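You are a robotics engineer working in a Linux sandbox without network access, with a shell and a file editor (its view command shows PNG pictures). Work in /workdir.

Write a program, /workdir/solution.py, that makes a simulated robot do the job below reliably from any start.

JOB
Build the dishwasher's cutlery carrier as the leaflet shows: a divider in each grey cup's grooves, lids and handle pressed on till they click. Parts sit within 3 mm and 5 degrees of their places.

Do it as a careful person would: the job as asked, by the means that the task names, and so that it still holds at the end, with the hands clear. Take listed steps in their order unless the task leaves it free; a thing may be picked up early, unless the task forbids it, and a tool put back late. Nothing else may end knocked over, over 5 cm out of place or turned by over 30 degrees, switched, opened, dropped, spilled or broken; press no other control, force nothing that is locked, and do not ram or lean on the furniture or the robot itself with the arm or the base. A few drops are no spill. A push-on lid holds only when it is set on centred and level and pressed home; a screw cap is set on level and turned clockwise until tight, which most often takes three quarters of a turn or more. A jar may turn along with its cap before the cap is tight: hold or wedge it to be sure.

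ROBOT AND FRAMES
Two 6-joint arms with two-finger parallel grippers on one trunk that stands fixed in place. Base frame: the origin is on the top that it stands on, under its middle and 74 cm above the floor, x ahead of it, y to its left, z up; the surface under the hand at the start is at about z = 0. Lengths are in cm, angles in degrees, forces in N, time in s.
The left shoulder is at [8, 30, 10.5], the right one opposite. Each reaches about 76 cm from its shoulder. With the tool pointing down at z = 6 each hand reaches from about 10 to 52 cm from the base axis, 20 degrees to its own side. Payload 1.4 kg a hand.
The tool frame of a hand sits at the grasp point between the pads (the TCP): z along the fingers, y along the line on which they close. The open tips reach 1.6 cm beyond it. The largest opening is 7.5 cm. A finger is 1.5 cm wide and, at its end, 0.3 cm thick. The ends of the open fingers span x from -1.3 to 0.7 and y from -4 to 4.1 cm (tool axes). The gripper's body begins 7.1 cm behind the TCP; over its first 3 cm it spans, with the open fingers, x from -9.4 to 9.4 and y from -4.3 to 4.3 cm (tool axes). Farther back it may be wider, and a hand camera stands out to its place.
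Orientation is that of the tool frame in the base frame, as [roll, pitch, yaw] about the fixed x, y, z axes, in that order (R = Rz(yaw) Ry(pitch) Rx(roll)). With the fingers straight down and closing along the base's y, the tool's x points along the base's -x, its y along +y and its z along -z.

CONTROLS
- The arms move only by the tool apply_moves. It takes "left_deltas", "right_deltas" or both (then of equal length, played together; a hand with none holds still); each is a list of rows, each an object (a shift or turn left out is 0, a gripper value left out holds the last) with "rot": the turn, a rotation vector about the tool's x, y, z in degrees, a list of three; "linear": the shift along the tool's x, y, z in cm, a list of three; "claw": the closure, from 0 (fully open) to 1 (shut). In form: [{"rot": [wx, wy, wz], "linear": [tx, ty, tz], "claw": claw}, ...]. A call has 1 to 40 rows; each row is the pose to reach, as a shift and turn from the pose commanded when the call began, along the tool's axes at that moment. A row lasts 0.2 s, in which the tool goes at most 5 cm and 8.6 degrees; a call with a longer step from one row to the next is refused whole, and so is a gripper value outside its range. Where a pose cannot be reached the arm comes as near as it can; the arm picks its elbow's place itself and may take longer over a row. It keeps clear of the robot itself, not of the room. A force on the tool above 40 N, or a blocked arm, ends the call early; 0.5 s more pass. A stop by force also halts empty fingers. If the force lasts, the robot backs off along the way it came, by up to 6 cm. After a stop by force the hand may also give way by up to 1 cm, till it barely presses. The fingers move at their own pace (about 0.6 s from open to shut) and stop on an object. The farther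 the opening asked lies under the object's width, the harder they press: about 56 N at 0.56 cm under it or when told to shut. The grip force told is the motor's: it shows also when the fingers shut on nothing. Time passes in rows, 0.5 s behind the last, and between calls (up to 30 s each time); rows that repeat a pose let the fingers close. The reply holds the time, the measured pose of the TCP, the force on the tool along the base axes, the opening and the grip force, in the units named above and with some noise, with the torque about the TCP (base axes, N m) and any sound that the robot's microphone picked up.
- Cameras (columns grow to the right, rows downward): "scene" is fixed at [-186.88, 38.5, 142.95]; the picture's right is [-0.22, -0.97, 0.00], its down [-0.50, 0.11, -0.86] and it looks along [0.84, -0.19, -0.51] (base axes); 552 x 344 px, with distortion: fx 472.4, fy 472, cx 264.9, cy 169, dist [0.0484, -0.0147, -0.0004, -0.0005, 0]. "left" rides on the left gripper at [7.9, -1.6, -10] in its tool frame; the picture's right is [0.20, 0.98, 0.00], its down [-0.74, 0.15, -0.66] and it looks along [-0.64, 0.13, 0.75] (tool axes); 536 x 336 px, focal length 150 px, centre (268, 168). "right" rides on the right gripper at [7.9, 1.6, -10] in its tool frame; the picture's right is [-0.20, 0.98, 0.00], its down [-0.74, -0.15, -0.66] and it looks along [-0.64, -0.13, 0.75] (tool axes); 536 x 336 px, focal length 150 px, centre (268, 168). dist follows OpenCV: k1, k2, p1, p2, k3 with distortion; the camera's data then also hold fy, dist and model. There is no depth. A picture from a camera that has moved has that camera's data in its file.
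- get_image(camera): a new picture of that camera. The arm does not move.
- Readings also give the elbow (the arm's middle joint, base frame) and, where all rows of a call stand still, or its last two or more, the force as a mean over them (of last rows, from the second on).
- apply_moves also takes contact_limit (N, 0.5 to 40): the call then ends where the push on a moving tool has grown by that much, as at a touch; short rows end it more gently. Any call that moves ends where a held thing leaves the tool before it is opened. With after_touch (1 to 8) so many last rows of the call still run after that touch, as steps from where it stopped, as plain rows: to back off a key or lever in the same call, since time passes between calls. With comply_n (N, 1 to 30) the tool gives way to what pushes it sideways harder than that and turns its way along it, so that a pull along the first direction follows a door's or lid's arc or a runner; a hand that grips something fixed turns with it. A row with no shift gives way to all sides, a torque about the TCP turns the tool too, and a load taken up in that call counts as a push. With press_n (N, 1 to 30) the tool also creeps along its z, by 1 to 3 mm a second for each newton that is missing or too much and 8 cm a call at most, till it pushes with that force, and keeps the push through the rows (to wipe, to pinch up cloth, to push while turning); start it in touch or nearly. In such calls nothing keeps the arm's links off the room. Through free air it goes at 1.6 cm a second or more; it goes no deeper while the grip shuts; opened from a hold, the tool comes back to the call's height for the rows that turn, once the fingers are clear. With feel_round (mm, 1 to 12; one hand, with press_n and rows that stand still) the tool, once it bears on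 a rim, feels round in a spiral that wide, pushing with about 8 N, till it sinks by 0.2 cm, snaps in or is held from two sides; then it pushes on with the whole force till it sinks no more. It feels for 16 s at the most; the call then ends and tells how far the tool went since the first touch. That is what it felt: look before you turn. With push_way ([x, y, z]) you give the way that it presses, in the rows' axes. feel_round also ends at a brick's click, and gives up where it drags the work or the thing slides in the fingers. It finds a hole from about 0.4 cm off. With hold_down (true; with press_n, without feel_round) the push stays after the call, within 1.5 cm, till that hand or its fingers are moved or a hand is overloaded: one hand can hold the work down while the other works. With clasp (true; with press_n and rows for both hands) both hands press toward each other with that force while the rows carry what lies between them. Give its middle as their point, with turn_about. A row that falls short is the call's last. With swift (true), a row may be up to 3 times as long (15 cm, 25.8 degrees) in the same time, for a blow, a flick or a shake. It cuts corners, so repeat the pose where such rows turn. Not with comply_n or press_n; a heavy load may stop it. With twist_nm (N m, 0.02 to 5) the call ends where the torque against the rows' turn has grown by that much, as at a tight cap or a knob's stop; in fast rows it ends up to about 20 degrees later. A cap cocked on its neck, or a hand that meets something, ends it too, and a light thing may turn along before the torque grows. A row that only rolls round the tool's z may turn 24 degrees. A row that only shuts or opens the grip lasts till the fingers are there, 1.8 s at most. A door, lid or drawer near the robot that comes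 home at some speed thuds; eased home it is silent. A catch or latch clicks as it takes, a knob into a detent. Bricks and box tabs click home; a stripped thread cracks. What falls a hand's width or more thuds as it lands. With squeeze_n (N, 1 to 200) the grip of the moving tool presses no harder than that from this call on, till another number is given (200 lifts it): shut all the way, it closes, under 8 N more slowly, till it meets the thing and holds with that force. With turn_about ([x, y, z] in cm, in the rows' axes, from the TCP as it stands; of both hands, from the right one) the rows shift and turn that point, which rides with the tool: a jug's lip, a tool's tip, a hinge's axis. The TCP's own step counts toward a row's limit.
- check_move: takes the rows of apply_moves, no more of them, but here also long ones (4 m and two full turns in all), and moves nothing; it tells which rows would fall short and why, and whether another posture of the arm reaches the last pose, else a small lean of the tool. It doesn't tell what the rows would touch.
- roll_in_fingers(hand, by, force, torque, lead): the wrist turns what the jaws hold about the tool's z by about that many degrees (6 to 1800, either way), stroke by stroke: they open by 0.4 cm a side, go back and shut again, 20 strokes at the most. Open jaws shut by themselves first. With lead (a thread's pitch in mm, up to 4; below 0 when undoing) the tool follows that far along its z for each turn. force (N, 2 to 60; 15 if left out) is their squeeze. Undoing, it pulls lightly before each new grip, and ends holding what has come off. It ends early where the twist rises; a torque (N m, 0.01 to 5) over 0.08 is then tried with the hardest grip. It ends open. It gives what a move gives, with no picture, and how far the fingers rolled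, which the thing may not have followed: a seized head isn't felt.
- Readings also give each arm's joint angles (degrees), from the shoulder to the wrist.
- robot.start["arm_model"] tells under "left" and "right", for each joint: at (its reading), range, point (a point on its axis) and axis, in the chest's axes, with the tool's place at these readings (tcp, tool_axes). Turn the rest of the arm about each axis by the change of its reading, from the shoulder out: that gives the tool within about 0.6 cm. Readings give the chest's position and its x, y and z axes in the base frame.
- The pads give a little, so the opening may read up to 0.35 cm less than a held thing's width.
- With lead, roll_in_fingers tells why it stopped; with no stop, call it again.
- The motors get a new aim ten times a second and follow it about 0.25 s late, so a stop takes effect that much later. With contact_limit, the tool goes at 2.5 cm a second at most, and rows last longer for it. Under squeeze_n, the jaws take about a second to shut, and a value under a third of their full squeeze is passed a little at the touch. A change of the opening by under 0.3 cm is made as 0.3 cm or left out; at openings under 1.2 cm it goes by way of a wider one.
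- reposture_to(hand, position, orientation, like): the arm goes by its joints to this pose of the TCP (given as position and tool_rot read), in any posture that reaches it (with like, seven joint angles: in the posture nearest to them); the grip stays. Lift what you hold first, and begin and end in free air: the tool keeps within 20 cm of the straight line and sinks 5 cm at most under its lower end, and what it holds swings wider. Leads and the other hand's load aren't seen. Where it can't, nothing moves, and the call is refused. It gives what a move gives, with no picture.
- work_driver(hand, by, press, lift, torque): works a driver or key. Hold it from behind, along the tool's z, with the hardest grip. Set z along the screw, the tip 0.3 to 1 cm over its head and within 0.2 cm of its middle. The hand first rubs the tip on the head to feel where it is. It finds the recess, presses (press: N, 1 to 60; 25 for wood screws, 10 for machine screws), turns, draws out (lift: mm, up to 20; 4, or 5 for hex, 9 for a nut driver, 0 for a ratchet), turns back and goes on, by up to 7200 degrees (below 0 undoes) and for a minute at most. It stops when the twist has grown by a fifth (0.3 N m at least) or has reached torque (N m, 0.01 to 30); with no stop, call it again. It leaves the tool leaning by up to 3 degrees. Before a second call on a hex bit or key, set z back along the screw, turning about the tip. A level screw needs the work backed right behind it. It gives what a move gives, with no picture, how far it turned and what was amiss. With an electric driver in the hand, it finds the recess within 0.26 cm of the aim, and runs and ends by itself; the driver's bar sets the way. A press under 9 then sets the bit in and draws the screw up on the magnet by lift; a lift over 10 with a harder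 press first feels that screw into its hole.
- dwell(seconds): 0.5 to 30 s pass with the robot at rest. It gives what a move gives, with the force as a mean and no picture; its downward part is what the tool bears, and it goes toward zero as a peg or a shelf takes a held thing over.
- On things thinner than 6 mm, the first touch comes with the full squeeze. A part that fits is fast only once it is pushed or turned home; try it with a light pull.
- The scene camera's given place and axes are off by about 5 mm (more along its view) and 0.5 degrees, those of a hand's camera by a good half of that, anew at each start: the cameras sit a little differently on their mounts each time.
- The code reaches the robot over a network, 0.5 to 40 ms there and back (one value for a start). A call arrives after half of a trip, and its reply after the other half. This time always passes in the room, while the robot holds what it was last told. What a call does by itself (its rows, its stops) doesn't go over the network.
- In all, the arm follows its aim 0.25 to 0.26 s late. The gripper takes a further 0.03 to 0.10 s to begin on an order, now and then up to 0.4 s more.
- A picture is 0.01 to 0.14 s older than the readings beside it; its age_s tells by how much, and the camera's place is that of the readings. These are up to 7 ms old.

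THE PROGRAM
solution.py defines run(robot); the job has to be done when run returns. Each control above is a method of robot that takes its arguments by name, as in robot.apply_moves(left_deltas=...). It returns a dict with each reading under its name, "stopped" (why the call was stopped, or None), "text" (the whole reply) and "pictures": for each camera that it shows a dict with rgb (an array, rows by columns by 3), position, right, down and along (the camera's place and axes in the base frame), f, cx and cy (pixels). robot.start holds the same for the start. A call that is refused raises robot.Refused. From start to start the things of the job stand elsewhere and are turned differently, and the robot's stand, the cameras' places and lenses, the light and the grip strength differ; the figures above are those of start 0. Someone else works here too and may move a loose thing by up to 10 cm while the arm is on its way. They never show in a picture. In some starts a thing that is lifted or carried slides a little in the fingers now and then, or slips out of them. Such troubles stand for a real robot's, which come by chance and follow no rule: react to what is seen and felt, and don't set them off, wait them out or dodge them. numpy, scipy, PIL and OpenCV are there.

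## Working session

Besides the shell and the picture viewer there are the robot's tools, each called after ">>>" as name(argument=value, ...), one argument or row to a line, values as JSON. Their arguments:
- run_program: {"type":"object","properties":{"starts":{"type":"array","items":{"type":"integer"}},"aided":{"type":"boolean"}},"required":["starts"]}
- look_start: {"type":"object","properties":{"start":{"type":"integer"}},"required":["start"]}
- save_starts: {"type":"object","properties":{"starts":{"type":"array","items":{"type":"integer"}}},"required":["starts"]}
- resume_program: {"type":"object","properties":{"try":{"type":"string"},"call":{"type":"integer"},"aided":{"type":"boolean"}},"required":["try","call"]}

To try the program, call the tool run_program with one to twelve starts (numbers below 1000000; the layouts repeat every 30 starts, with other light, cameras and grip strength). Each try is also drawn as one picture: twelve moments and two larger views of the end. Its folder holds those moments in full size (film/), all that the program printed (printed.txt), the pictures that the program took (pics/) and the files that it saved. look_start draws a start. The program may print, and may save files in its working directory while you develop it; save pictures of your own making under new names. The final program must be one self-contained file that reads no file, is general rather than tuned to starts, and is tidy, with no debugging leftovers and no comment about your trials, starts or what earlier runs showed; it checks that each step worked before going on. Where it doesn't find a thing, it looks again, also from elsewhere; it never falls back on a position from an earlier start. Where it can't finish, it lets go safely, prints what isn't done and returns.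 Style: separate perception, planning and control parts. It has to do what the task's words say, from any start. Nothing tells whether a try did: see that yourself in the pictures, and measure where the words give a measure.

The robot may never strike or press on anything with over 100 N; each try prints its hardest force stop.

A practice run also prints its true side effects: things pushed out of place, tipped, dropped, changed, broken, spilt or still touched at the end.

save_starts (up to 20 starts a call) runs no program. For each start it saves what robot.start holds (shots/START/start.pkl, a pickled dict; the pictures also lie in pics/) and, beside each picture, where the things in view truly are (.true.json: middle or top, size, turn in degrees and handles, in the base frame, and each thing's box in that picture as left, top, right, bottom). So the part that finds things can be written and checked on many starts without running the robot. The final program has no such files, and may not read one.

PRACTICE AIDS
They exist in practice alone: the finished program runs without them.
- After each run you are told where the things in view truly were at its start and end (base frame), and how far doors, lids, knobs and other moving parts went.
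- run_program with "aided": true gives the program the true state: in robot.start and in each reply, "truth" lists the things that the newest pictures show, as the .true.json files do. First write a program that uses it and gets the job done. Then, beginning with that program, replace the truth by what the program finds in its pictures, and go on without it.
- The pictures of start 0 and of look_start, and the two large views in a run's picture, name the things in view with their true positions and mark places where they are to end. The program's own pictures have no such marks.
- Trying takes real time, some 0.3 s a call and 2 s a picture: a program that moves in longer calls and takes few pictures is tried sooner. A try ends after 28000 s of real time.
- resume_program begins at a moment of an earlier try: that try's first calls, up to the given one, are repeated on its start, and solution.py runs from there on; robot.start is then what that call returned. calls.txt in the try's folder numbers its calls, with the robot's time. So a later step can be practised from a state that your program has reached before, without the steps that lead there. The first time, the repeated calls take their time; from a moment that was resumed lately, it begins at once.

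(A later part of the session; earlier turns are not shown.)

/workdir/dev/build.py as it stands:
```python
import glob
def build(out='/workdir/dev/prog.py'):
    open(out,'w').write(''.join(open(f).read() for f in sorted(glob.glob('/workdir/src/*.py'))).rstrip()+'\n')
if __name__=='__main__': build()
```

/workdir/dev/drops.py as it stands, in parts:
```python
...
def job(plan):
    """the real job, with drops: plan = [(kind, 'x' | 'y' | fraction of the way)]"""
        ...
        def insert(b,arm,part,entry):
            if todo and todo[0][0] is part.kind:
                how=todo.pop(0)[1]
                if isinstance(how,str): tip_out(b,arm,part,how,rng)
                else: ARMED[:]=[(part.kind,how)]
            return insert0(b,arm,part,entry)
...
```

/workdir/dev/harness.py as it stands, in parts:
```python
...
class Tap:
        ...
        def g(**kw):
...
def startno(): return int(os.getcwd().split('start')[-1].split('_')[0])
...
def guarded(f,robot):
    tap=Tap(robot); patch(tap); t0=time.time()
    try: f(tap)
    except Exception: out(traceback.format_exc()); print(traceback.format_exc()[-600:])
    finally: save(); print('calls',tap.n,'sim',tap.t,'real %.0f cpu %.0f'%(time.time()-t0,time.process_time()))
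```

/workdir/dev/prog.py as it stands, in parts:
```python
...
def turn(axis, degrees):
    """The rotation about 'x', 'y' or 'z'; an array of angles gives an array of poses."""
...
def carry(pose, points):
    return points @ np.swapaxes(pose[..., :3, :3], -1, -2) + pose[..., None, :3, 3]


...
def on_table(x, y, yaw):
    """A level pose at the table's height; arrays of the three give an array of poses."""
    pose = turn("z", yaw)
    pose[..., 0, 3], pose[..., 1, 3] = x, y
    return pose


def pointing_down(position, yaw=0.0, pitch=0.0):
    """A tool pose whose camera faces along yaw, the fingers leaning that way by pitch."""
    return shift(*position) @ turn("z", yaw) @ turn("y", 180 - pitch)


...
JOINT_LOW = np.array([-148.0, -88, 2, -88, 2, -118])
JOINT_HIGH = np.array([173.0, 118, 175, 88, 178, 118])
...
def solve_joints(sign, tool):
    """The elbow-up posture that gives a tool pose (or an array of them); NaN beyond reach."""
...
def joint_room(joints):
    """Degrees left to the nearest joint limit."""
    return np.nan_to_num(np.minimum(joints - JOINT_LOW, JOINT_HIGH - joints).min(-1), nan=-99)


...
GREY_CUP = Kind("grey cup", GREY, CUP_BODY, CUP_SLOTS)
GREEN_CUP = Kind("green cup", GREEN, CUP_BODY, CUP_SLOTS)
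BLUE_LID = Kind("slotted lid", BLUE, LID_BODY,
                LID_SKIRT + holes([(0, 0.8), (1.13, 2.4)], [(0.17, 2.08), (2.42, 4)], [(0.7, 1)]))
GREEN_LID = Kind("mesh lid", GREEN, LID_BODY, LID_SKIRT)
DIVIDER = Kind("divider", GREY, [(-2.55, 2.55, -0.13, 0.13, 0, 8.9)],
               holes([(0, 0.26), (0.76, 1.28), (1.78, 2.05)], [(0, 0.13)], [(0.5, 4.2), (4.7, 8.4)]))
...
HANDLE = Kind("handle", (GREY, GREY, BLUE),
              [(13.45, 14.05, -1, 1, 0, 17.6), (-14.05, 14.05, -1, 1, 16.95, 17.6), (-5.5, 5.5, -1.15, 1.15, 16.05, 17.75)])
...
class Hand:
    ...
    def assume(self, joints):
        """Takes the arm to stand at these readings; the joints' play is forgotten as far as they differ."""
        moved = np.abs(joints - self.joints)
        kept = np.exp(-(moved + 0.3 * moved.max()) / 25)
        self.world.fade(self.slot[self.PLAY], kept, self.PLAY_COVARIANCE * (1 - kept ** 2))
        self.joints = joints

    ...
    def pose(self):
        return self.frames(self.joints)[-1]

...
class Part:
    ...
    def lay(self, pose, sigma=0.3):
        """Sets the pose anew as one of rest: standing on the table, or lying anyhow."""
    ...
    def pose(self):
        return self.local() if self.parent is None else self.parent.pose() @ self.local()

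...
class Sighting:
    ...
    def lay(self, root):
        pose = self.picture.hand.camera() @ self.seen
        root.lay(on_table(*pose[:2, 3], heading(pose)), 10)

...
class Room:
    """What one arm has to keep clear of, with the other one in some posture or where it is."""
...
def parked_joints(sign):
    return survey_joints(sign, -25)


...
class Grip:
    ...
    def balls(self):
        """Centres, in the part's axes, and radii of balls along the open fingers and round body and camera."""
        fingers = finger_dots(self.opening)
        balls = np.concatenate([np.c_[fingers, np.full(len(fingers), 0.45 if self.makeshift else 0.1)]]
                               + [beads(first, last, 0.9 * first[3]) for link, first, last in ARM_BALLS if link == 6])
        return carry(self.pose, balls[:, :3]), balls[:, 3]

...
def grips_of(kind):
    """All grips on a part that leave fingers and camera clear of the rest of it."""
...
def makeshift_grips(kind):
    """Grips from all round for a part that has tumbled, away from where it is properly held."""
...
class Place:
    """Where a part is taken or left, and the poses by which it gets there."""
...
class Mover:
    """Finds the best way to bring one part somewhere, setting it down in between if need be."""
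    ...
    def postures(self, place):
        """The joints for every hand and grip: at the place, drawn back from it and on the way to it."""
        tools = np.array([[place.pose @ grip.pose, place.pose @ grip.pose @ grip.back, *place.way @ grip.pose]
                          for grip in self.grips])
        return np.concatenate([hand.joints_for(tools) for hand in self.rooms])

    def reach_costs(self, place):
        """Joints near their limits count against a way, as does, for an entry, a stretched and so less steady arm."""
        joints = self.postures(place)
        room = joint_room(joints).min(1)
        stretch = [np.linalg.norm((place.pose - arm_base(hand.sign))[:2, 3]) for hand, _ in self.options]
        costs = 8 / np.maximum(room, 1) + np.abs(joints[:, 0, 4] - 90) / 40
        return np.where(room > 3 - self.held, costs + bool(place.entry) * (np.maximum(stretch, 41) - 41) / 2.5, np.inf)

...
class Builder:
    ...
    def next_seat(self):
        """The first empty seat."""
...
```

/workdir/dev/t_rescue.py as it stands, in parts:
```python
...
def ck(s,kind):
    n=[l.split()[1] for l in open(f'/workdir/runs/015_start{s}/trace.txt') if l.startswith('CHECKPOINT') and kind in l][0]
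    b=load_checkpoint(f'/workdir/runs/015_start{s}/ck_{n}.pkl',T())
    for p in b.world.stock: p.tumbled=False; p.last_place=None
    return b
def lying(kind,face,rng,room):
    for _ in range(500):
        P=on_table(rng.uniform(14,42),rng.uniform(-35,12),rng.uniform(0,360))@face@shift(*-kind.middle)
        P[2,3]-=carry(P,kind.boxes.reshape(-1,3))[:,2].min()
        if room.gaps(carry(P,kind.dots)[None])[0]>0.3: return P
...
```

View /workdir/dev/m.png

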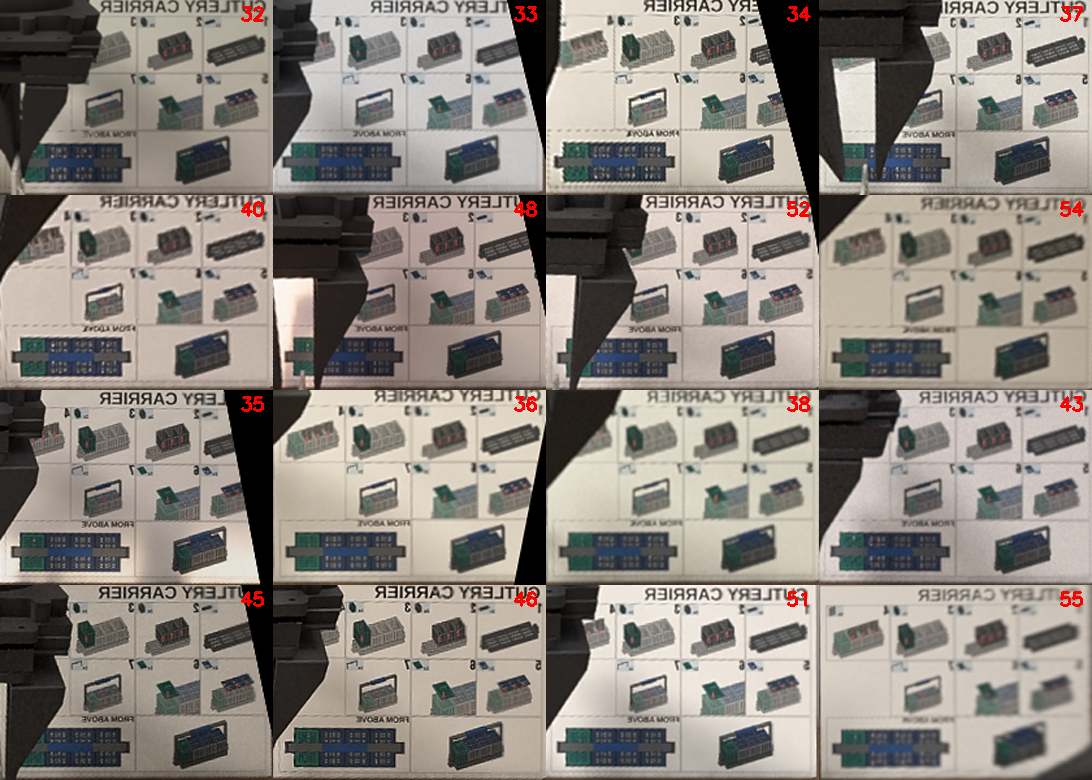

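```bash
cd /workdir/dev; cat > t_r2.py <<'E'
from t_rescue import *
rng=np.random.default_rng(0)
G=makeshift_grips(GREY_CUP); print(len(G))
for s in (35,36,38,43,45,46,51,55):
    b=ck(s,'grey cup'); w=b.world; seat=b.next_seat()
    for h in w.hands.values(): h.assume(parked_joints(h.sign))
    part=[p for p in w.stock if p.kind is seat.kind][0]
    for k in range(2):
        P=lying(part.kind,turn('y',90),rng,Room(w,w.hands['left'],[part])); part.lay(P)
        m=Mover(w,part,grips=grips_of(GREY_CUP)+G); pl=Place(part.pose())
        rc=m.reach_costs(pl); t=m.taking
        low=np.array([ (P@g.pose)[2,2]<0.1 and carry(P,g.balls[0])[:,2].min()>0 for _,g in m.options])
        rim=np.array([g.width<1 for _,g in m.options])
        w2=w.stock; w.stock=[part]; t2=Mover(w,part,grips=grips_of(GREY_CUP)+G).taking; w.stock=w2
        print(s,P[:2,3],'opening toward %.0f'%np.degrees(np.arctan2(P[1,2],P[0,2])),'above',(low&rim).sum()//2,'reach',((rc<np.inf)&low&rim).sum(),'free if alone',(t2<np.inf).sum(),'free',(t<np.inf).sum())
E
python3 t_r2.py
```

```text
708
35 [ 26.23 -16.88] opening toward -1 above 118 reach 0 free if alone 0 free 0
35 [ 29.97 -20.47] opening toward 49 above 118 reach 53 free if alone 18 free 14
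36 [ 36.05 -14.95] opening toward 112 above 118 reach 7 free if alone 5 free 0
36 [23.03  8.82] opening toward -24 above 118 reach 1 free if alone 0 free 0
38 [ 42.5  -20.83] opening toward -136 above 118 reach 7 free if alone 1 free 0
38 [15.2  9. ] opening toward -77 above 118 reach 2 free if alone 0 free 0
43 [34.99 10.03] opening toward 5 above 118 reach 0 free if alone 0 free 0
43 [33.36 12.44] opening toward -15 above 118 reach 0 free if alone 0 free 0
45 [ 36.47 -17.41] opening toward 84 above 118 reach 7 free if alone 0 free 0
45 [18.9  2.7] opening toward -139 above 118 reach 7 free if alone 0 free 0
46 [30.71 -8.75] opening toward -26 above 118 reach 0 free if alone 0 free 0
46 [ 45.58 -16.02] opening toward -161 above 118 reach 13 free if alone 0 free 0
51 [ 34.63 -11.09] opening toward -61 above 118 reach 7 free if alone 6 free 6
51 [ 37.13 -25.28] opening toward -49 above 118 reach 0 free if alone 0 free 0
55 [26.88 15.83] opening toward -81 above 118 reach 2 free if alone 0 free 0
55 [29.71  9.66] opening toward -158 above 118 reach 104 free if alone 8 free 8
```

```bash
cd /workdir/dev; cat > t_r3.py <<'E'
from t_rescue import *
P=turn('y',90); P[2,3]=2.9
import collections
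for name,G in (('makeshift',makeshift_grips(GREY_CUP)),('proper',grips_of(GREY_CUP))):
  rows=collections.defaultdict(list)
  for g in G:
    T=P@g.pose; c,r=g.balls; low=(carry(P,c)[:,2]-r).min()
    if g.width<1 and low>-.5 and T[1,3]>=0: rows[('lean %.0f'%np.degrees(np.arccos(-T[2,2])),'cam up %.1f'%T[2,0],'closing z %.1f'%abs(T[2,1]))].append('(%.1f %.1f|%.1f)'%(T[0,3],T[2,3],low))
  print(name)
  for k in sorted(rows): print(k,' '.join(rows[k]))
E
python3 t_r3.py
```

```text
makeshift
('lean 30', 'cam up 0.5', 'closing z 0.0') (10.1 3.1|1.0) (10.3 3.5|1.4) (9.7 2.5|0.4) (9.9 2.9|0.8) (10.1 2.5|0.4) (10.3 2.9|0.8)
('lean 40', 'cam up 0.6', 'closing z 0.0') (10.1 3.7|1.7) (10.4 4.0|2.0) (9.7 3.1|1.1) (10.0 3.4|1.4) (10.1 3.1|1.1) (10.4 3.4|1.4) (9.7 2.5|0.5) (10.0 2.8|0.8) (10.1 2.5|0.5) (10.4 2.8|0.8)
('lean 50', 'cam up 0.8', 'closing z 0.0') (9.8 3.6|0.7) (10.1 3.9|1.1) (10.2 3.6|0.7) (10.5 3.9|1.1) (9.8 3.0|0.1) (10.1 3.3|0.5) (10.2 3.0|0.1) (10.5 3.3|0.5) (9.8 2.4|-0.5) (10.1 2.7|-0.1) (10.2 2.4|-0.5) (10.5 2.7|-0.1)
proper
('lean 40', 'cam up 0.6', 'closing z 0.0') (8.9 2.9|1.3) (9.4 2.9|1.3)
('lean 47', 'cam up 0.7', 'closing z 0.0') (8.9 2.9|0.6) (9.4 2.9|0.6)
```

```bash
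cd /workdir/dev; cat > t_r4.py <<'E'
from t_rescue import *
for lean in (30,40,50):
  print('lean',lean)
  for r in (15,20,25,30,35,40,45):
    print(r,' '.join('%3.0f(j%d)'%(joint_room(j),np.argmin(np.minimum(j-JOINT_LOW,JOINT_HIGH-j))+1) for yaw in range(0,181,20) for j in [solve_joints(-1,pointing_down([6+r,-30,3],yaw,lean))]))
print(solve_joints(-1,pointing_down([36,-30,3],0,40)),solve_joints(-1,pointing_down([36,-30,3],40,40)))
E
python3 t_r4.py
```

```text
lean 30
15  18(j3)  19(j3)  21(j3)  25(j3)  20(j6)  -1(j6) -19(j6) -34(j6) -49(j6) -62(j6)
20  23(j3)  24(j3)  27(j3)  32(j3)  25(j6)   3(j6) -16(j6) -33(j6) -48(j6) -62(j6)
25  30(j3)  31(j3)  35(j3)  41(j3)  28(j6)   5(j6) -14(j6) -32(j6) -47(j6) -62(j6)
30  40(j3)  41(j3)  45(j3)  47(j4)  30(j6)   7(j6) -13(j6) -31(j6) -47(j6) -62(j6)
35  50(j3)  52(j3)  56(j3)  46(j4)  31(j6)   8(j6) -12(j6) -30(j6) -47(j6) -62(j6)
40  62(j3)  63(j4)  55(j4)  43(j4)  29(j4)   9(j6) -11(j6) -30(j6) -46(j6) -62(j6)
45  61(j4)  59(j4)  51(j4)  38(j4)  22(j4)   5(j4) -12(j4) -99(j2) -99(j2) -99(j2)
lean 40
15  12(j3)  14(j3)  18(j3)  24(j3)   5(j6) -13(j6) -28(j6) -41(j6) -52(j6) -62(j6)
20  15(j3)  17(j3)  22(j3)  30(j3)  14(j6)  -8(j6) -25(j6) -38(j6) -51(j6) -62(j6)
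25  21(j3)  23(j3)  29(j3)  37(j3)  19(j6)  -4(j6) -22(j6) -37(j6) -50(j6) -62(j6)
30  29(j3)  31(j3)  37(j3)  47(j3)  23(j6)  -1(j6) -20(j6) -36(j6) -50(j6) -62(j6)
35  39(j3)  41(j3)  48(j3)  50(j5)  25(j6)   1(j6) -19(j6) -35(j6) -49(j6) -62(j6)
40  50(j3)  53(j3)  59(j3)  50(j4)  27(j6)   3(j6) -18(j6) -35(j6) -49(j6) -99(j2)
45  63(j3)  65(j3)  60(j5)  46(j4)  22(j4)  -3(j4) -99(j2) -99(j2) -99(j2) -99(j2)
lean 50
15   4(j2)   9(j3)  15(j3)  12(j6) -10(j6) -25(j6) -36(j6) -46(j6) -54(j6) -62(j6)
20   7(j3)   9(j3)  17(j3)  28(j3)   1(j6) -19(j6) -33(j6) -44(j6) -53(j6) -62(j6)
25  12(j3)  14(j3)  22(j3)  35(j3)   9(j6) -14(j6) -30(j6) -42(j6) -53(j6) -62(j6)
30  19(j3)  22(j3)  30(j3)  39(j5)  14(j6) -11(j6) -28(j6) -41(j6) -52(j6) -62(j6)
35  29(j3)  31(j3)  40(j3)  40(j5)  18(j6)  -8(j6) -27(j6) -41(j6) -52(j6) -62(j6)
40  39(j3)  42(j3)  51(j3)  41(j5)  21(j6)  -6(j6) -25(j6) -99(j2) -99(j2) -99(j2)
45  51(j3)  54(j3)  52(j5)  41(j5)  21(j4) -15(j4) -99(j2) -99(j2) -99(j2) -99(j2)
[  0.   -13.86 145.73   8.13  90.     0.  ] [-10.92  -6.55 137.71  20.96  60.07 -43.32]
```

```bash
cd /workdir/dev; cat > t_r5.py <<'E'
from t_rescue import *
b=ck(38,'grey cup'); w=b.world; seat=b.next_seat()
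for h in w.hands.values(): h.assume(parked_joints(h.sign))
part=[p for p in w.stock if p.kind is seat.kind][0]; w.stock=[part]
P=on_table(42.5,-20.8,-136)@turn('y',90); P[2,3]=2.9; part.lay(P); print(P)
m=Mover(w,part,grips=grips_of(GREY_CUP)+makeshift_grips(GREY_CUP)); pl=Place(part.pose()); rc=m.reach_costs(pl); t=m.taking; J=m.postures(pl)
n=0
for k,(h,g) in enumerate(m.options):
    c,r=g.balls
    if h.side=='right' and g.width<1 and (carry(P,c)[:,2]-r).min()>-.5:
        n+=1
        if n%6==0: print(g.makeshift,(P@g.pose)[:3,3],(P@g.pose)[:3,2],J[k,0],rc[k],t[k])
E
python3 t_r5.py
```

```text
[[ -0.     0.69  -0.72  42.5 ]
 [ -0.    -0.72  -0.69 -20.8 ]
 [ -1.     0.     0.     2.9 ]
 [  0.     0.     0.     1.  ]]
False [ 33.08 -23.85   2.9 ] [ 0.46  0.45 -0.77] [-13.69 -14.4  158.04  13.13  55.08 131.77] inf inf
True [ 31.96 -24.93   4.04] [ 0.46  0.45 -0.77] [-18.06 -18.55 156.99  21.06  53.43 126.92] inf inf
True [ 38.   -31.19   4.04] [ 0.46  0.45 -0.77] [-27.53   2.46 138.95  24.51  50.56 115.79] inf inf
True [ 32.19 -24.71   3.35] [ 0.55  0.53 -0.64] [-21.9  -12.84 163.95   3.85  43.72 127.03] inf inf
True [ 31.9  -24.99   3.35] [ 0.55  0.53 -0.64] [-23.18 -13.14 163.93   5.32  43.18 125.4 ] inf inf
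True [ 38.08 -31.12   3.51] [ 0.36  0.35 -0.87] [-23.16   1.98 134.45  31.79  60.63 118.19] inf inf
True [ 32.32 -24.58   2.91] [ 0.36  0.35 -0.87] [-11.25 -16.07 151.99  26.87  63.68 130.96] inf inf
True [ 32.03 -24.86   2.91] [ 0.36  0.35 -0.87] [-12.28 -16.58 152.27  27.56  63.38 129.88] inf inf
True [ 38.36 -30.84   2.91] [ 0.36  0.35 -0.87] [-22.36   3.05 134.99  29.78  60.8  119.07] inf inf
True [ 38.08 -31.12   2.91] [ 0.36  0.35 -0.87] [-23.17   2.81 135.21  30.21  60.63 118.18] inf inf
```

```bash
cd /workdir; grep -l "slipped" runs/0{0,1}*/printed.txt | grep -v "01[67]_"; for f in $(grep -l "slipped" runs/0{0,1}*/printed.txt | grep -v "01[67]_"); do d=$(dirname $f); echo == $d; grep -B7 -A2 "slipped" $d/trace.txt | cut -c1-210 | head -12; done; ls runs | sed 's/_.*//' | uniq -c | tr '\n' ' '
```

```text
runs/014_start37/printed.txt
runs/015_start46/printed.txt
== runs/014_start37
  pic67 #188 t=362.4 r jump 0.13 0.28  divider0:0.71/87/0.75 e=[ 0.66  0.25 -0.05] 0.9 tilt 0.3/0 others 0.74 0.68 0.48 0.61 0.77
   #189 t=364.3 r rows=6 {} [ 21.7  -42.83   9.31] F [-0.7  0.5  0. ] w 2.24 
   #190 t=365.6 r rows=1 {'squeeze_n': 40} [ 21.67 -42.8    9.21] F [-0.5 -0.7  0.1] w 0.22 
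[365.6 #190] width 0.22
   #191 t=367.4 r rows=6 {} [ 21.71 -42.81  12.2 ] F [ 0.8  0.7 -1.2] w 0.22 
  pic68 #192 t=367.4 r jump 0.09 0.19  divider0:0.70/75/0.60 e=[0.7  0.29 0.11] 1.2 tilt 0.6/1 others 0.73 0.65 0.68 0.51 0.77
   #193 t=369.2 r rows=16 {} [ 27.91 -34.54  15.07] F [-1.   0.2 -1. ] w 0.00 stopped in row 5 (right hand): the held thing left the tool; the commanded pose is now the measured one
[369.2 #193] SETBACK Setback('the divider slipped out of the fingers')
   #194 t=371.7 r rows=10 {} [ 19.71 -50.77  28.31] F [ 0.2 -0.2 -1.4] w 0.00 
  pic69 #195 t=371.7 r jump 0.24 0.67  others 0.73 0.67 0.75 0.70 0.77 0.60
== runs/015_start46
  pic87 #247 t=434.5 r jump 0.18 0.25  slotted_lid1:0.84/193/1.00 e=[0.67 0.09 0.01] 0.2 tilt 0.0/0 others 0.68 0.88 0.88 0.84 0.62
   #248 t=436.2 r rows=5 {} [ 37.41 -20.64   5.39] F [ 0.  -1.2  1.3] w 3.22 
  pic88 #249 t=436.2 r jump 0.01 0.04  slotted_lid1:0.84/196/0.94 e=[0.67 0.1  0.01] 0.2 tilt 0.0/0 others 0.69 0.90 0.88 0.87 0.58
   #250 t=437.9 r rows=5 {} [ 37.63 -19.83   2.65] F [0.6 0.2 0.2] w 3.22 
   #251 t=439.3 r rows=1 {'squeeze_n': 40} [ 37.65 -19.79   2.54] F [0.2 0.7 0.8] w 1.12 
[439.3 #251] width 1.12
   #252 t=441.1 r rows=6 {} [ 37.71 -19.79   5.54] F [ 0.5 -0.1  0. ] w 0.00 stopped in row 6 (right hand): the held thing left the tool; the commanded pose is now the measured one
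[441.1 #252] SETBACK Setback('the slotted lid slipped out of the fingers')
   #253 t=443.7 r rows=10 {} [ 31.52 -30.22  28.69] F [ 0.7 -0.4 -0.8] w 0.00 
  pic89 #254 t=443.7 r jump 0.26 0.61  others 0.67 0.89 0.69 0.83 0.72 0.72
      1 002       1 004       1 005       4 006       4 007       4 008       4 009       4 010       8 011       4 012       8 013       8 014       8 015       8 016       4 017       8 018 
```

```bash
cd /workdir; cat > solution.py <<'E'
import sys; sys.path.insert(0,'/workdir/dev')
from drops import *
CFG['calls']=1; CFG['ck']=('grey cup','green cup','divider','slotted lid','handle')
PLANS={70:[(GREY_CUP,0.3),(DIVIDER,0.3),(BLUE_LID,0.5)],
71:[(GREY_CUP,0.6),(DIVIDER,0.7),(HANDLE,0.3)],
72:[(GREEN_CUP,0.4),(BLUE_LID,0.85),(HANDLE,0.7)],
73:[(GREY_CUP,0.15),(DIVIDER,0.15),(GREEN_LID,0.4)],
74:[(DIVIDER,0.5),(BLUE_LID,0.25),(HANDLE,0.12)],
77:[(DIVIDER,0.9),(BLUE_LID,0.65),(HANDLE,0.5)],
78:[(GREEN_CUP,0.8),(DIVIDER,0.1),(GREEN_LID,0.75)],
79:[(BLUE_LID,0.15),(GREEN_LID,0.9),(HANDLE,0.9)]}
def run(robot): guarded(job(PLANS[startno()]),robot)
E
python3 dev/build.py
```

```text
(no output)
```

>>> run_program(
  starts=[70,71,72,73,74,77,78,79],
  aided=true,
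)

```text
start 70: the program ran to its end; ended at 613 s after 308 calls; force stops 0; side effects: none; picture: runs/019_start70/film.png
truly, at the start (base frame, cm): carrier frame middle [23.2, -31.9, 1.8], turned -95.0 degrees; cutlery cup middle [8.3, -15.8, 5.0], turned 85.0 degrees; divider middle [25.9, -53.5, 5.7], turned 3.0 degrees; cutlery cup middle [54.3, 0.3, 5.0], turned 135.0 degrees; divider middle [33.7, -53.2, 5.7], turned 3.0 degrees; cutlery cup middle [15.3, -1.9, 5.0], turned 85.0 degrees; divider middle [41.5, -52.8, 5.7], turned 3.0 degrees; small-parts cup middle [31.8, -9.8, 5.0], turned -109.0 degrees; slotted lid middle [41.6, -44.1, 1.3], turned -102.0 degrees; slotted lid middle [37.4, -25.5, 1.3], turned -81.0 degrees; slotted lid middle [43.0, -35.1, 1.3], turned -93.0 degrees; mesh lid middle [45.9, -16.6, 1.3], turned -88.0 degrees; carrier handle middle [33.5, -65.2, 10.1], turned 4.0 degrees; cold handle middle [38.9, 24.0, 1.3], turned -35.0 degrees; bell cover middle [29.9, 23.5, 1.4], turned -90.0 degrees; dome nut middle [46.4, 19.0, 1.1], turned -90.0 degrees
truly, at the end (base frame, cm): carrier frame middle [22.5, -10.3, 1.8], turned -93.0 degrees; cutlery cup middle [22.6, -7.1, 5.4], turned -93.0 degrees; divider middle [22.6, -7.1, 5.2], turned 87.0 degrees; cutlery cup middle [22.3, -13.4, 5.4], turned 87.0 degrees; divider middle [46.2, -39.1, 0.8], turned -89.0 degrees; cutlery cup middle [23.0, -0.9, 5.4], turned 87.0 degrees; divider middle [23.0, -0.9, 5.2], turned 87.0 degrees; small-parts cup middle [21.9, -19.6, 5.4], turned -93.0 degrees; slotted lid middle [41.5, -44.2, 1.3], turned -102.0 degrees; slotted lid middle [37.4, -25.5, 1.3], turned -81.0 degrees; slotted lid middle [42.9, -34.9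, 1.3], turned -92.0 degrees; mesh lid middle [45.9, -16.6, 1.3], turned -88.0 degrees; carrier handle middle [33.5, -65.2, 10.1], turned 4.0 degrees; faucet base middle [35.4, 46.0, 6.3], turned -90.0 degrees; bonnet nut middle [22.4, 23.5, 0.8], turned -90.0 degrees; bell cover middle [29.9, 23.5, 1.4], turned -90.0 degrees
Setback: the grey cup slipped out of the fingers
Setback: the divider slipped out of the fingers
Setback: no way to seat a divider
Setback: no way to seat a divider
Setback: no way to seat a divider
Setback: no way to seat a divider
Setback: no way to seat a divider
Setback: no way to seat a divider
Setback: no way to seat a divider
Setback: no way to seat a divider
Setback: no way to seat a divider
Setback: no way to seat a divider
Not in place: mesh lid, slotted lid, slotted lid, slotted lid, divider, handle
calls 308 sim 612.5 real 1265 cpu 219

start 71: the program ran to its end; ended at 912 s after 511 calls; force stops 0; side effects: none; picture: runs/019_start71/film.png
truly, at the start (base frame, cm): carrier frame middle [22.5, -9.7, 1.8], turned -98.0 degrees; cutlery cup middle [12.5, 13.7, 5.0], turned -3.0 degrees; divider middle [26.6, -33.5, 5.7], turned 0.0 degrees; cutlery cup middle [56.5, 17.6, 5.0], turned 95.0 degrees; divider middle [34.4, -33.5, 5.7], turned 0.0 degrees; cutlery cup middle [26.5, 20.8, 5.0], turned -7.0 degrees; divider middle [42.2, -33.3, 5.7], turned 0.0 degrees; small-parts cup middle [36.2, 12.2, 5.0], turned -94.0 degrees; slotted lid middle [40.3, -24.8, 1.3], turned -105.0 degrees; slotted lid middle [36.6, -4.3, 1.3], turned -88.0 degrees; slotted lid middle [40.2, -15.3, 1.3], turned -90.0 degrees; mesh lid middle [36.6, 3.8, 1.3], turned 90.0 degrees; carrier handle middle [33.9, -41.6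, 10.1], turned 0.0 degrees; hot handle middle [38.9, 34.0, 1.3], turned -70.0 degrees; divider stand middle [34.4, -33.5, 1.5], turned 0.0 degrees; bell cover middle [29.9, 35.0, 1.4], turned -90.0 degrees
truly, at the end (base frame, cm): carrier frame middle [22.4, -9.6, 1.8], turned -99.0 degrees; cutlery cup middle [22.9, -6.5, 5.4], turned -99.0 degrees; cutlery cup middle [21.9, -12.7, 5.4], turned -99.0 degrees; divider middle [22.9, -6.5, 5.2], turned 81.0 degrees; cutlery cup middle [23.9, -0.3, 5.4], turned -99.0 degrees; small-parts cup middle [21.0, -18.8, 5.4], turned -99.0 degrees; slotted lid middle [23.9, -0.3, 11.1], turned -99.0 degrees; slotted lid middle [21.9, -12.7, 11.1], turned -99.0 degrees; slotted lid middle [22.9, -6.5, 11.1], turned -99.0 degrees; mesh lid middle [21.0, -18.8, 11.1], turned 81.0 degrees; carrier handle middle [22.4, -9.6, 9.3], turned -99.0 degrees; bonnet nut middle [22.4, 35.0, 0.8], turned -90.0 degrees; bonnet nut middle [22.4, 43.5, 0.8], turned -90.0 degrees; bell cover middle [29.9, 35.0, 1.4], turned -90.0 degrees; bell cover middle [29.9, 43.5, 1.4], turned -90.0 degrees; handle stand middle [33.6, -41.7, 1.7], turned 0.0 degrees
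Setback: the grey cup slipped out of the fingers
Setback: the divider slipped out of the fingers
Setback: out of the right arm's reach
Setback: no way to seat a divider
Setback: no way to seat a divider
Setback: the handle slipped out of the fingers
The carrier is built.
calls 511 sim 911.9 real 1780 cpu 236

start 72: the program ran to its end; ended at 486 s after 256 calls; force stops 0; side effects: none; picture: runs/019_start72/film.png
truly, at the start (base frame, cm): carrier frame middle [29.4, -30.1, 1.8], turned -91.0 degrees; cutlery cup middle [9.9, -13.3, 5.0], turned 145.0 degrees; divider middle [26.6, -53.5, 5.7], turned 0.0 degrees; cutlery cup middle [35.3, -7.9, 5.0], turned 5.0 degrees; divider middle [34.4, -53.5, 5.7], turned 0.0 degrees; cutlery cup middle [22.6, -7.5, 5.0], turned 39.0 degrees; divider middle [42.2, -53.5, 5.7], turned 0.0 degrees; small-parts cup middle [15.5, 5.4, 5.0], turned 123.0 degrees; slotted lid middle [44.4, -45.0, 1.3], turned -96.0 degrees; slotted lid middle [43.2, -26.7, 1.3], turned -95.0 degrees; slotted lid middle [43.8, -36.5, 1.3], turned -86.0 degrees; mesh lid middle [47.3, -10.8, 1.3], turned 5.0 degrees; carrier handle middle [31.2, -62.3, 10.1], turned -3.0 degrees; cold handle middle [38.9, 24.0, 1.3], turned -35.0 degrees; bell cover middle [29.9, 23.5, 1.4], turned -90.0 degrees; dome nut middle [46.4, 19.0, 1.1], turned -90.0 degrees
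truly, at the end (base frame, cm): carrier frame middle [29.4, -30.4, 1.8], turned -92.0 degrees; cutlery cup middle [29.7, -21.0, 5.4], turned 89.0 degrees; divider middle [26.6, -53.5, 5.7], turned 0.0 degrees; cutlery cup middle [29.5, -27.2, 5.4], turned -91.0 degrees; divider middle [34.4, -53.5, 5.7], turned 0.0 degrees; cutlery cup middle [29.3, -33.5, 5.4], turned -91.0 degrees; divider middle [42.2, -53.5, 5.7], turned 0.0 degrees; small-parts cup middle [44.2, -9.5, 5.7], turned -48.0 degrees; slotted lid middle [44.4, -45.0, 1.3], turned -96.0 degrees; slotted lid middle [43.2, -26.7, 1.3], turned -95.0 degrees; slotted lid middle [43.8, -36.5, 1.3], turned -86.0 degrees; mesh lid middle [49.7, -12.6, 1.3], turned 1.0 degrees; carrier handle middle [31.2, -62.3, 10.1], turned -3.0 degrees; faucet base middle [35.4, 46.0, 6.3], turned -90.0 degrees; bell cover middle [29.9, 23.5, 1.4], turned -90.0 degrees; divider stand middle [34.4, -53.5, 1.5], turned 0.0 degrees
Setback: the green cup slipped out of the fingers
Setback: missed the green cup
Setback: missed the green cup
Setback: missed the green cup
Setback: missed the green cup
Setback: missed the green cup
Setback: missed the green cup
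Setback: missed the green cup
Setback: missed the green cup
Setback: missed the green cup
Not in place: green cup, mesh lid, slotted lid, slotted lid, slotted lid, divider, divider, divider, handle
calls 256 sim 486.3 real 1148 cpu 167

start 73: the program ran to its end; ended at 352 s after 192 calls; force stops 0; side effects: none; picture: runs/019_start73/film.png
truly, at the start (base frame, cm): carrier frame middle [20.3, -1.0, 1.8], turned 107.0 degrees; cutlery cup middle [2.9, 14.4, 5.0], turned 103.0 degrees; divider middle [28.8, -25.0, 5.7], turned 6.0 degrees; cutlery cup middle [54.3, 32.6, 5.0], turned 0.0 degrees; divider middle [36.6, -24.3, 5.7], turned 6.0 degrees; cutlery cup middle [16.4, 23.9, 5.0], turned 87.0 degrees; divider middle [44.3, -23.5, 5.7], turned 6.0 degrees; small-parts cup middle [34.9, 23.1, 5.0], turned 178.0 degrees; slotted lid middle [44.7, -13.9, 1.3], turned -79.0 degrees; slotted lid middle [37.8, 11.0, 1.3], turned -61.0 degrees; slotted lid middle [40.0, -4.0, 1.3], turned -109.0 degrees; mesh lid middle [44.7, 26.8, 1.3], turned -11.0 degrees; carrier handle middle [29.3, -34.0, 10.1], turned 4.0 degrees; divider stand middle [36.6, -24.3, 1.5], turned 6.0 degrees; bell cover middle [29.9, 45.0, 1.4], turned -90.0 degrees; bonnet nut middle [22.4, 45.0, 0.8], turned -90.0 degrees
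truly, at the end (base frame, cm): carrier frame middle [20.2, -1.0, 1.8], turned 107.0 degrees; cutlery cup middle [17.4, 8.0, 5.4], turned 107.0 degrees; divider middle [28.8, -25.0, 5.7], turned 5.0 degrees; cutlery cup middle [19.4, 2.0, 5.4], turned -73.0 degrees; divider middle [17.4, 8.0, 5.2], turned 107.0 degrees; cutlery cup middle [21.2, -3.9, 5.4], turned 107.0 degrees; divider middle [42.5, -18.1, 1.3], turned 16.0 degrees; small-parts cup middle [23.0, -9.9, 5.4], turned 107.0 degrees; slotted lid middle [44.8, -13.9, 1.3], turned -75.0 degrees; slotted lid middle [37.8, 11.0, 1.3], turned -61.0 degrees; slotted lid middle [40.0, -4.0, 1.3], turned -109.0 degrees; mesh lid middle [44.6, 26.7, 1.3], turned -10.0 degrees; carrier handle middle [29.3, -34.0, 10.1], turned 4.0 degrees; filter housing middle [25.4, -52.0, 6.0], turned -90.0 degrees; filter housing middle [15.4, -52.0, 6.0], turned -90.0 degrees; bell cover middle [29.9, 45.0, 1.4], turned -90.0 degrees
Setback: the grey cup slipped out of the fingers
Setback: the divider slipped out of the fingers
Setback: no way to seat a divider
Setback: no way to seat a divider
Setback: no way to seat a divider
Setback: no way to seat a divider
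Setback: no way to seat a divider
Setback: no way to seat a divider
Setback: no way to seat a divider
Setback: no way to seat a divider
Setback: no way to seat a divider
Setback: no way to seat a divider
Not in place: mesh lid, slotted lid, slotted lid, slotted lid, divider, divider, handle
calls 192 sim 351.5 real 895 cpu 150

start 74: the program ran to its end; ended at 815 s after 392 calls; force stops 0; side effects: none; picture: runs/019_start74/film.png
truly, at the start (base frame, cm): carrier frame middle [22.9, -12.8, 1.8], turned 62.0 degrees; cutlery cup middle [27.7, 15.8, 5.0], turned 173.0 degrees; divider middle [28.5, -34.7, 5.7], turned 2.0 degrees; cutlery cup middle [40.7, 22.4, 5.0], turned -87.0 degrees; divider middle [36.3, -34.4, 5.7], turned 2.0 degrees; cutlery cup middle [15.4, 20.5, 5.0], turned -166.0 degrees; divider middle [44.1, -34.1, 5.7], turned 2.0 degrees; small-parts cup middle [42.4, 12.6, 5.0], turned 110.0 degrees; slotted lid middle [41.6, -24.4, 1.3], turned -82.0 degrees; slotted lid middle [43.2, -6.2, 1.3], turned -86.0 degrees; slotted lid middle [42.5, -15.6, 1.3], turned -85.0 degrees; mesh lid middle [41.1, 1.6, 1.3], turned -89.0 degrees; carrier handle middle [33.3, -45.1, 10.1], turned 3.0 degrees; divider stand middle [36.3, -34.4, 1.5], turned 2.0 degrees; hot handle middle [38.9, 34.0, 1.3], turned -70.0 degrees; bell cover middle [29.9, 35.0, 1.4], turned -90.0 degrees
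truly, at the end (base frame, cm): carrier frame middle [21.9, -10.8, 1.8], turned 65.0 degrees; cutlery cup middle [23.2, -7.9, 5.4], turned 65.0 degrees; divider middle [23.2, -7.9, 5.2], turned 65.0 degrees; cutlery cup middle [25.8, -2.3, 5.4], turned -115.0 degrees; divider middle [25.7, -2.3, 5.2], turned 65.0 degrees; cutlery cup middle [20.6, -13.6, 5.4], turned -115.0 degrees; divider middle [35.2, -28.9, 0.8], turned -87.0 degrees; small-parts cup middle [18.0, -19.3, 5.4], turned 66.0 degrees; slotted lid middle [41.6, -24.5, 1.3], turned -83.0 degrees; slotted lid middle [43.2, -6.2, 1.3], turned -86.0 degrees; slotted lid middle [42.5, -15.6, 1.3], turned -85.0 degrees; mesh lid middle [41.1, 1.6, 1.3], turned -89.0 degrees; carrier handle middle [33.3, -45.1, 10.1], turned 3.0 degrees; bonnet nut middle [22.4, 35.0, 0.8], turned -90.0 degrees; bell cover middle [29.9, 35.0, 1.4], turned -90.0 degrees; bonnet nut middle [22.4, 43.5, 0.8], turned -90.0 degrees
Setback: the frame is not where it was
Setback: the frame is not where it was
Setback: the divider slipped out of the fingers
Setback: cannot find the divider
Setback: no way to seat a divider
Setback: no way to seat a divider
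Setback: no way to seat a divider
Setback: no way to seat a divider
Setback: no way to seat a divider
Setback: no way to seat a divider
Setback: no way to seat a divider
Setback: no way to seat a divider
Setback: no way to seat a divider
Setback: missed the divider
Not in place: mesh lid, slotted lid, slotted lid, slotted lid, divider, handle
calls 392 sim 815.3 real 1585 cpu 284

start 77: the program ran to its end; ended at 602 s after 318 calls; force stops 0; side effects: none; picture: runs/019_start77/film.png
truly, at the start (base frame, cm): carrier frame middle [22.6, -14.5, 1.8], turned 100.0 degrees; cutlery cup middle [34.0, 12.3, 5.0], turned -74.0 degrees; cutlery cup middle [40.1, 23.1, 5.0], turned -10.0 degrees; divider middle [25.6, -35.8, 5.7], turned -1.0 degrees; cutlery cup middle [22.7, 22.5, 5.0], turned 77.0 degrees; divider middle [33.4, -35.9, 5.7], turned -1.0 degrees; small-parts cup middle [53.7, 12.2, 5.0], turned 128.0 degrees; slotted lid middle [37.3, -25.3, 1.3], turned -82.0 degrees; slotted lid middle [39.5, -6.2, 1.3], turned -76.0 degrees; slotted lid middle [40.1, -15.3, 1.3], turned -80.0 degrees; mesh lid middle [39.9, 2.9, 1.3], turned -87.0 degrees; carrier handle middle [34.7, -44.9, 10.1], turned -6.0 degrees; hot handle middle [38.9, 34.0, 1.3], turned -70.0 degrees; bell cover middle [29.9, 35.0, 1.4], turned -90.0 degrees; dome nut middle [46.4, 39.0, 1.1], turned -90.0 degrees; cold handle middle [38.9, 44.0, 1.3], turned -35.0 degrees
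truly, at the end (base frame, cm): carrier frame middle [21.1, -10.0, 1.8], turned 88.0 degrees; cutlery cup middle [21.2, -6.8, 5.4], turned -92.0 degrees; divider middle [17.8, -35.6, 5.7], turned -1.0 degrees; cutlery cup middle [21.4, -0.7, 5.4], turned -92.0 degrees; divider middle [21.2, -6.8, 5.2], turned 88.0 degrees; cutlery cup middle [20.9, -13.1, 5.4], turned 88.0 degrees; divider middle [21.4, -0.7, 5.2], turned -92.0 degrees; small-parts cup middle [20.7, -19.3, 5.4], turned 87.0 degrees; slotted lid middle [37.3, -25.3, 1.3], turned -82.0 degrees; slotted lid middle [39.5, -6.2, 1.3], turned -76.0 degrees; slotted lid middle [40.1, -15.3, 1.3], turned -80.0 degrees; mesh lid middle [39.9, 2.9, 1.3], turned -87.0 degrees; carrier handle middle [34.7, -44.9, 10.1], turned -6.0 degrees; bonnet nut middle [22.4, 35.0, 0.8], turned -90.0 degrees; bell cover middle [29.9, 35.0, 1.4], turned -90.0 degrees; bonnet nut middle [22.4, 43.5, 0.8], turned -90.0 degrees
Setback: the green cup is not where it was
Setback: the divider slipped out of the fingers
Setback: no way to seat a divider
Setback: no way to seat a divider
Setback: no way to seat a divider
Setback: no way to seat a divider
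Setback: no way to seat a divider
Setback: no way to seat a divider
Setback: no way to seat a divider
Setback: no way to seat a divider
Setback: no way to seat a divider
Setback: no way to seat a divider
Not in place: mesh lid, slotted lid, slotted lid, slotted lid, divider, handle
calls 318 sim 601.9 real 1249 cpu 197

start 78: the program ran to its end; ended at 528 s after 232 calls; force stops 0; side effects: none; picture: runs/019_start78/film.png
truly, at the start (base frame, cm): carrier frame middle [26.8, 0.7, 1.8], turned -85.0 degrees; cutlery cup middle [13.3, 4.2, 5.0], turned -137.0 degrees; divider middle [24.6, -22.7, 5.7], turned -1.0 degrees; cutlery cup middle [29.7, 34.8, 5.0], turned 169.0 degrees; divider middle [32.4, -22.8, 5.7], turned -1.0 degrees; cutlery cup middle [9.8, 15.9, 5.0], turned 127.0 degrees; divider middle [40.2, -22.9, 5.7], turned -1.0 degrees; small-parts cup middle [37.2, 23.4, 5.0], turned -124.0 degrees; slotted lid middle [40.0, -14.4, 1.3], turned -83.0 degrees; slotted lid middle [42.6, 3.8, 1.3], turned -81.0 degrees; slotted lid middle [40.1, -5.4, 1.3], turned -95.0 degrees; mesh lid middle [42.6, 13.3, 1.3], turned -91.0 degrees; carrier handle middle [27.1, -33.5, 10.1], turned 9.0 degrees; divider stand middle [32.4, -22.8, 1.5], turned -1.0 degrees; handle stand middle [27.1, -33.3, 1.7], turned 9.0 degrees; hot handle middle [38.9, 44.0, 1.3], turned -70.0 degrees
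truly, at the end (base frame, cm): carrier frame middle [19.4, -5.7, 1.8], turned -113.0 degrees; cutlery cup middle [23.0, 2.9, 5.4], turned -114.0 degrees; divider middle [24.6, -23.1, 5.7], turned -1.0 degrees; cutlery cup middle [20.6, -2.8, 5.4], turned 67.0 degrees; divider middle [32.4, -23.2, 5.7], turned -1.0 degrees; cutlery cup middle [18.2, -8.5, 5.4], turned 67.0 degrees; divider middle [40.2, -23.4, 5.7], turned -2.0 degrees; small-parts cup middle [30.0, -15.4, 3.7], turned 122.0 degrees; slotted lid middle [40.0, -14.2, 1.3], turned -83.0 degrees; slotted lid middle [40.3, -5.1, 1.3], turned -100.0 degrees; mesh lid middle [42.6, 13.3, 1.3], turned -91.0 degrees; carrier handle middle [27.0, -33.3, 10.1], turned 9.0 degrees; filter housing middle [25.4, -52.0, 6.0], turned -90.0 degrees; filter housing middle [15.4, -52.0, 6.0], turned -90.0 degrees; bonnet nut middle [22.4, 45.0, 0.8], turned -90.0 degrees; bell cover middle [29.9, 45.0, 1.4], turned -90.0 degrees
Setback: the green cup slipped out of the fingers
Setback: no way to seat a green cup
Setback: no way to seat a green cup
Setback: no way to seat a green cup
Setback: missed the green cup
Setback: no way to seat a green cup
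Setback: missed the green cup
Setback: no way to seat a green cup
Setback: missed the green cup
Setback: no way to seat a green cup
Not in place: green cup, mesh lid, slotted lid, slotted lid, slotted lid, divider, divider, divider, handle
calls 232 sim 528.2 real 1122 cpu 230

start 79: the program ran to its end; ended at 926 s after 511 calls; force stops 0; side effects: none; picture: runs/019_start79/film.png
truly, at the start (base frame, cm): carrier frame middle [24.2, -23.2, 1.8], turned -98.0 degrees; cutlery cup middle [49.8, 8.3, 5.0], turned 0.0 degrees; divider middle [21.8, -44.3, 5.7], turned 0.0 degrees; cutlery cup middle [39.3, 12.3, 5.0], turned -106.0 degrees; divider middle [29.6, -44.3, 5.7], turned 0.0 degrees; cutlery cup middle [17.0, 15.2, 5.0], turned 20.0 degrees; divider middle [37.4, -44.3, 5.7], turned 0.0 degrees; small-parts cup middle [42.6, -4.2, 5.0], turned -68.0 degrees; slotted lid middle [38.5, -35.7, 1.3], turned 84.0 degrees; slotted lid middle [39.6, -17.4, 1.3], turned -96.0 degrees; slotted lid middle [43.8, -26.2, 1.3], turned -82.0 degrees; mesh lid middle [26.7, 3.0, 1.3], turned 98.0 degrees; carrier handle middle [28.0, -54.2, 10.1], turned -7.0 degrees; cold handle middle [38.9, 34.0, 1.3], turned -35.0 degrees; hot handle middle [38.9, 24.0, 1.3], turned -70.0 degrees; dome nut middle [46.4, 29.0, 1.1], turned -90.0 degrees
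truly, at the end (base frame, cm): carrier frame middle [22.2, -11.0, 1.8], turned -96.0 degrees; cutlery cup middle [21.9, -14.1, 5.4], turned -96.0 degrees; divider middle [21.9, -14.1, 5.2], turned 84.0 degrees; cutlery cup middle [22.6, -8.0, 5.4], turned -96.0 degrees; divider middle [22.5, -7.9, 5.2], turned 84.0 degrees; cutlery cup middle [23.2, -1.7, 5.4], turned -96.0 degrees; small-parts cup middle [21.3, -20.4, 5.4], turned -96.0 degrees; slotted lid middle [23.2, -1.7, 11.1], turned 84.0 degrees; slotted lid middle [22.6, -8.0, 11.1], turned -96.0 degrees; slotted lid middle [21.9, -14.1, 11.1], turned -96.0 degrees; mesh lid middle [20.3, -20.9, 4.5], turned 174.0 degrees; carrier handle middle [28.0, -54.2, 10.1], turned -7.0 degrees; bell cover middle [29.9, 33.5, 1.4], turned -90.0 degrees; divider stand middle [29.6, -44.3, 1.5], turned 0.0 degrees; bell cover middle [29.9, 25.0, 1.4], turned -90.0 degrees; handle stand middle [28.0, -54.2, 1.7], turned -7.0 degrees
Setback: the slotted lid slipped out of the fingers
Setback: the mesh lid slipped out of the fingers
Setback: no way to seat a mesh lid
Setback: missed the mesh lid
Setback: missed the mesh lid
Setback: missed the mesh lid
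Setback: no way to seat a mesh lid
Setback: missed the mesh lid
Setback: missed the mesh lid
Setback: missed the mesh lid
Setback: missed the mesh lid
Not in place: mesh lid, handle
calls 511 sim 926.0 real 1711 cpu 229
```

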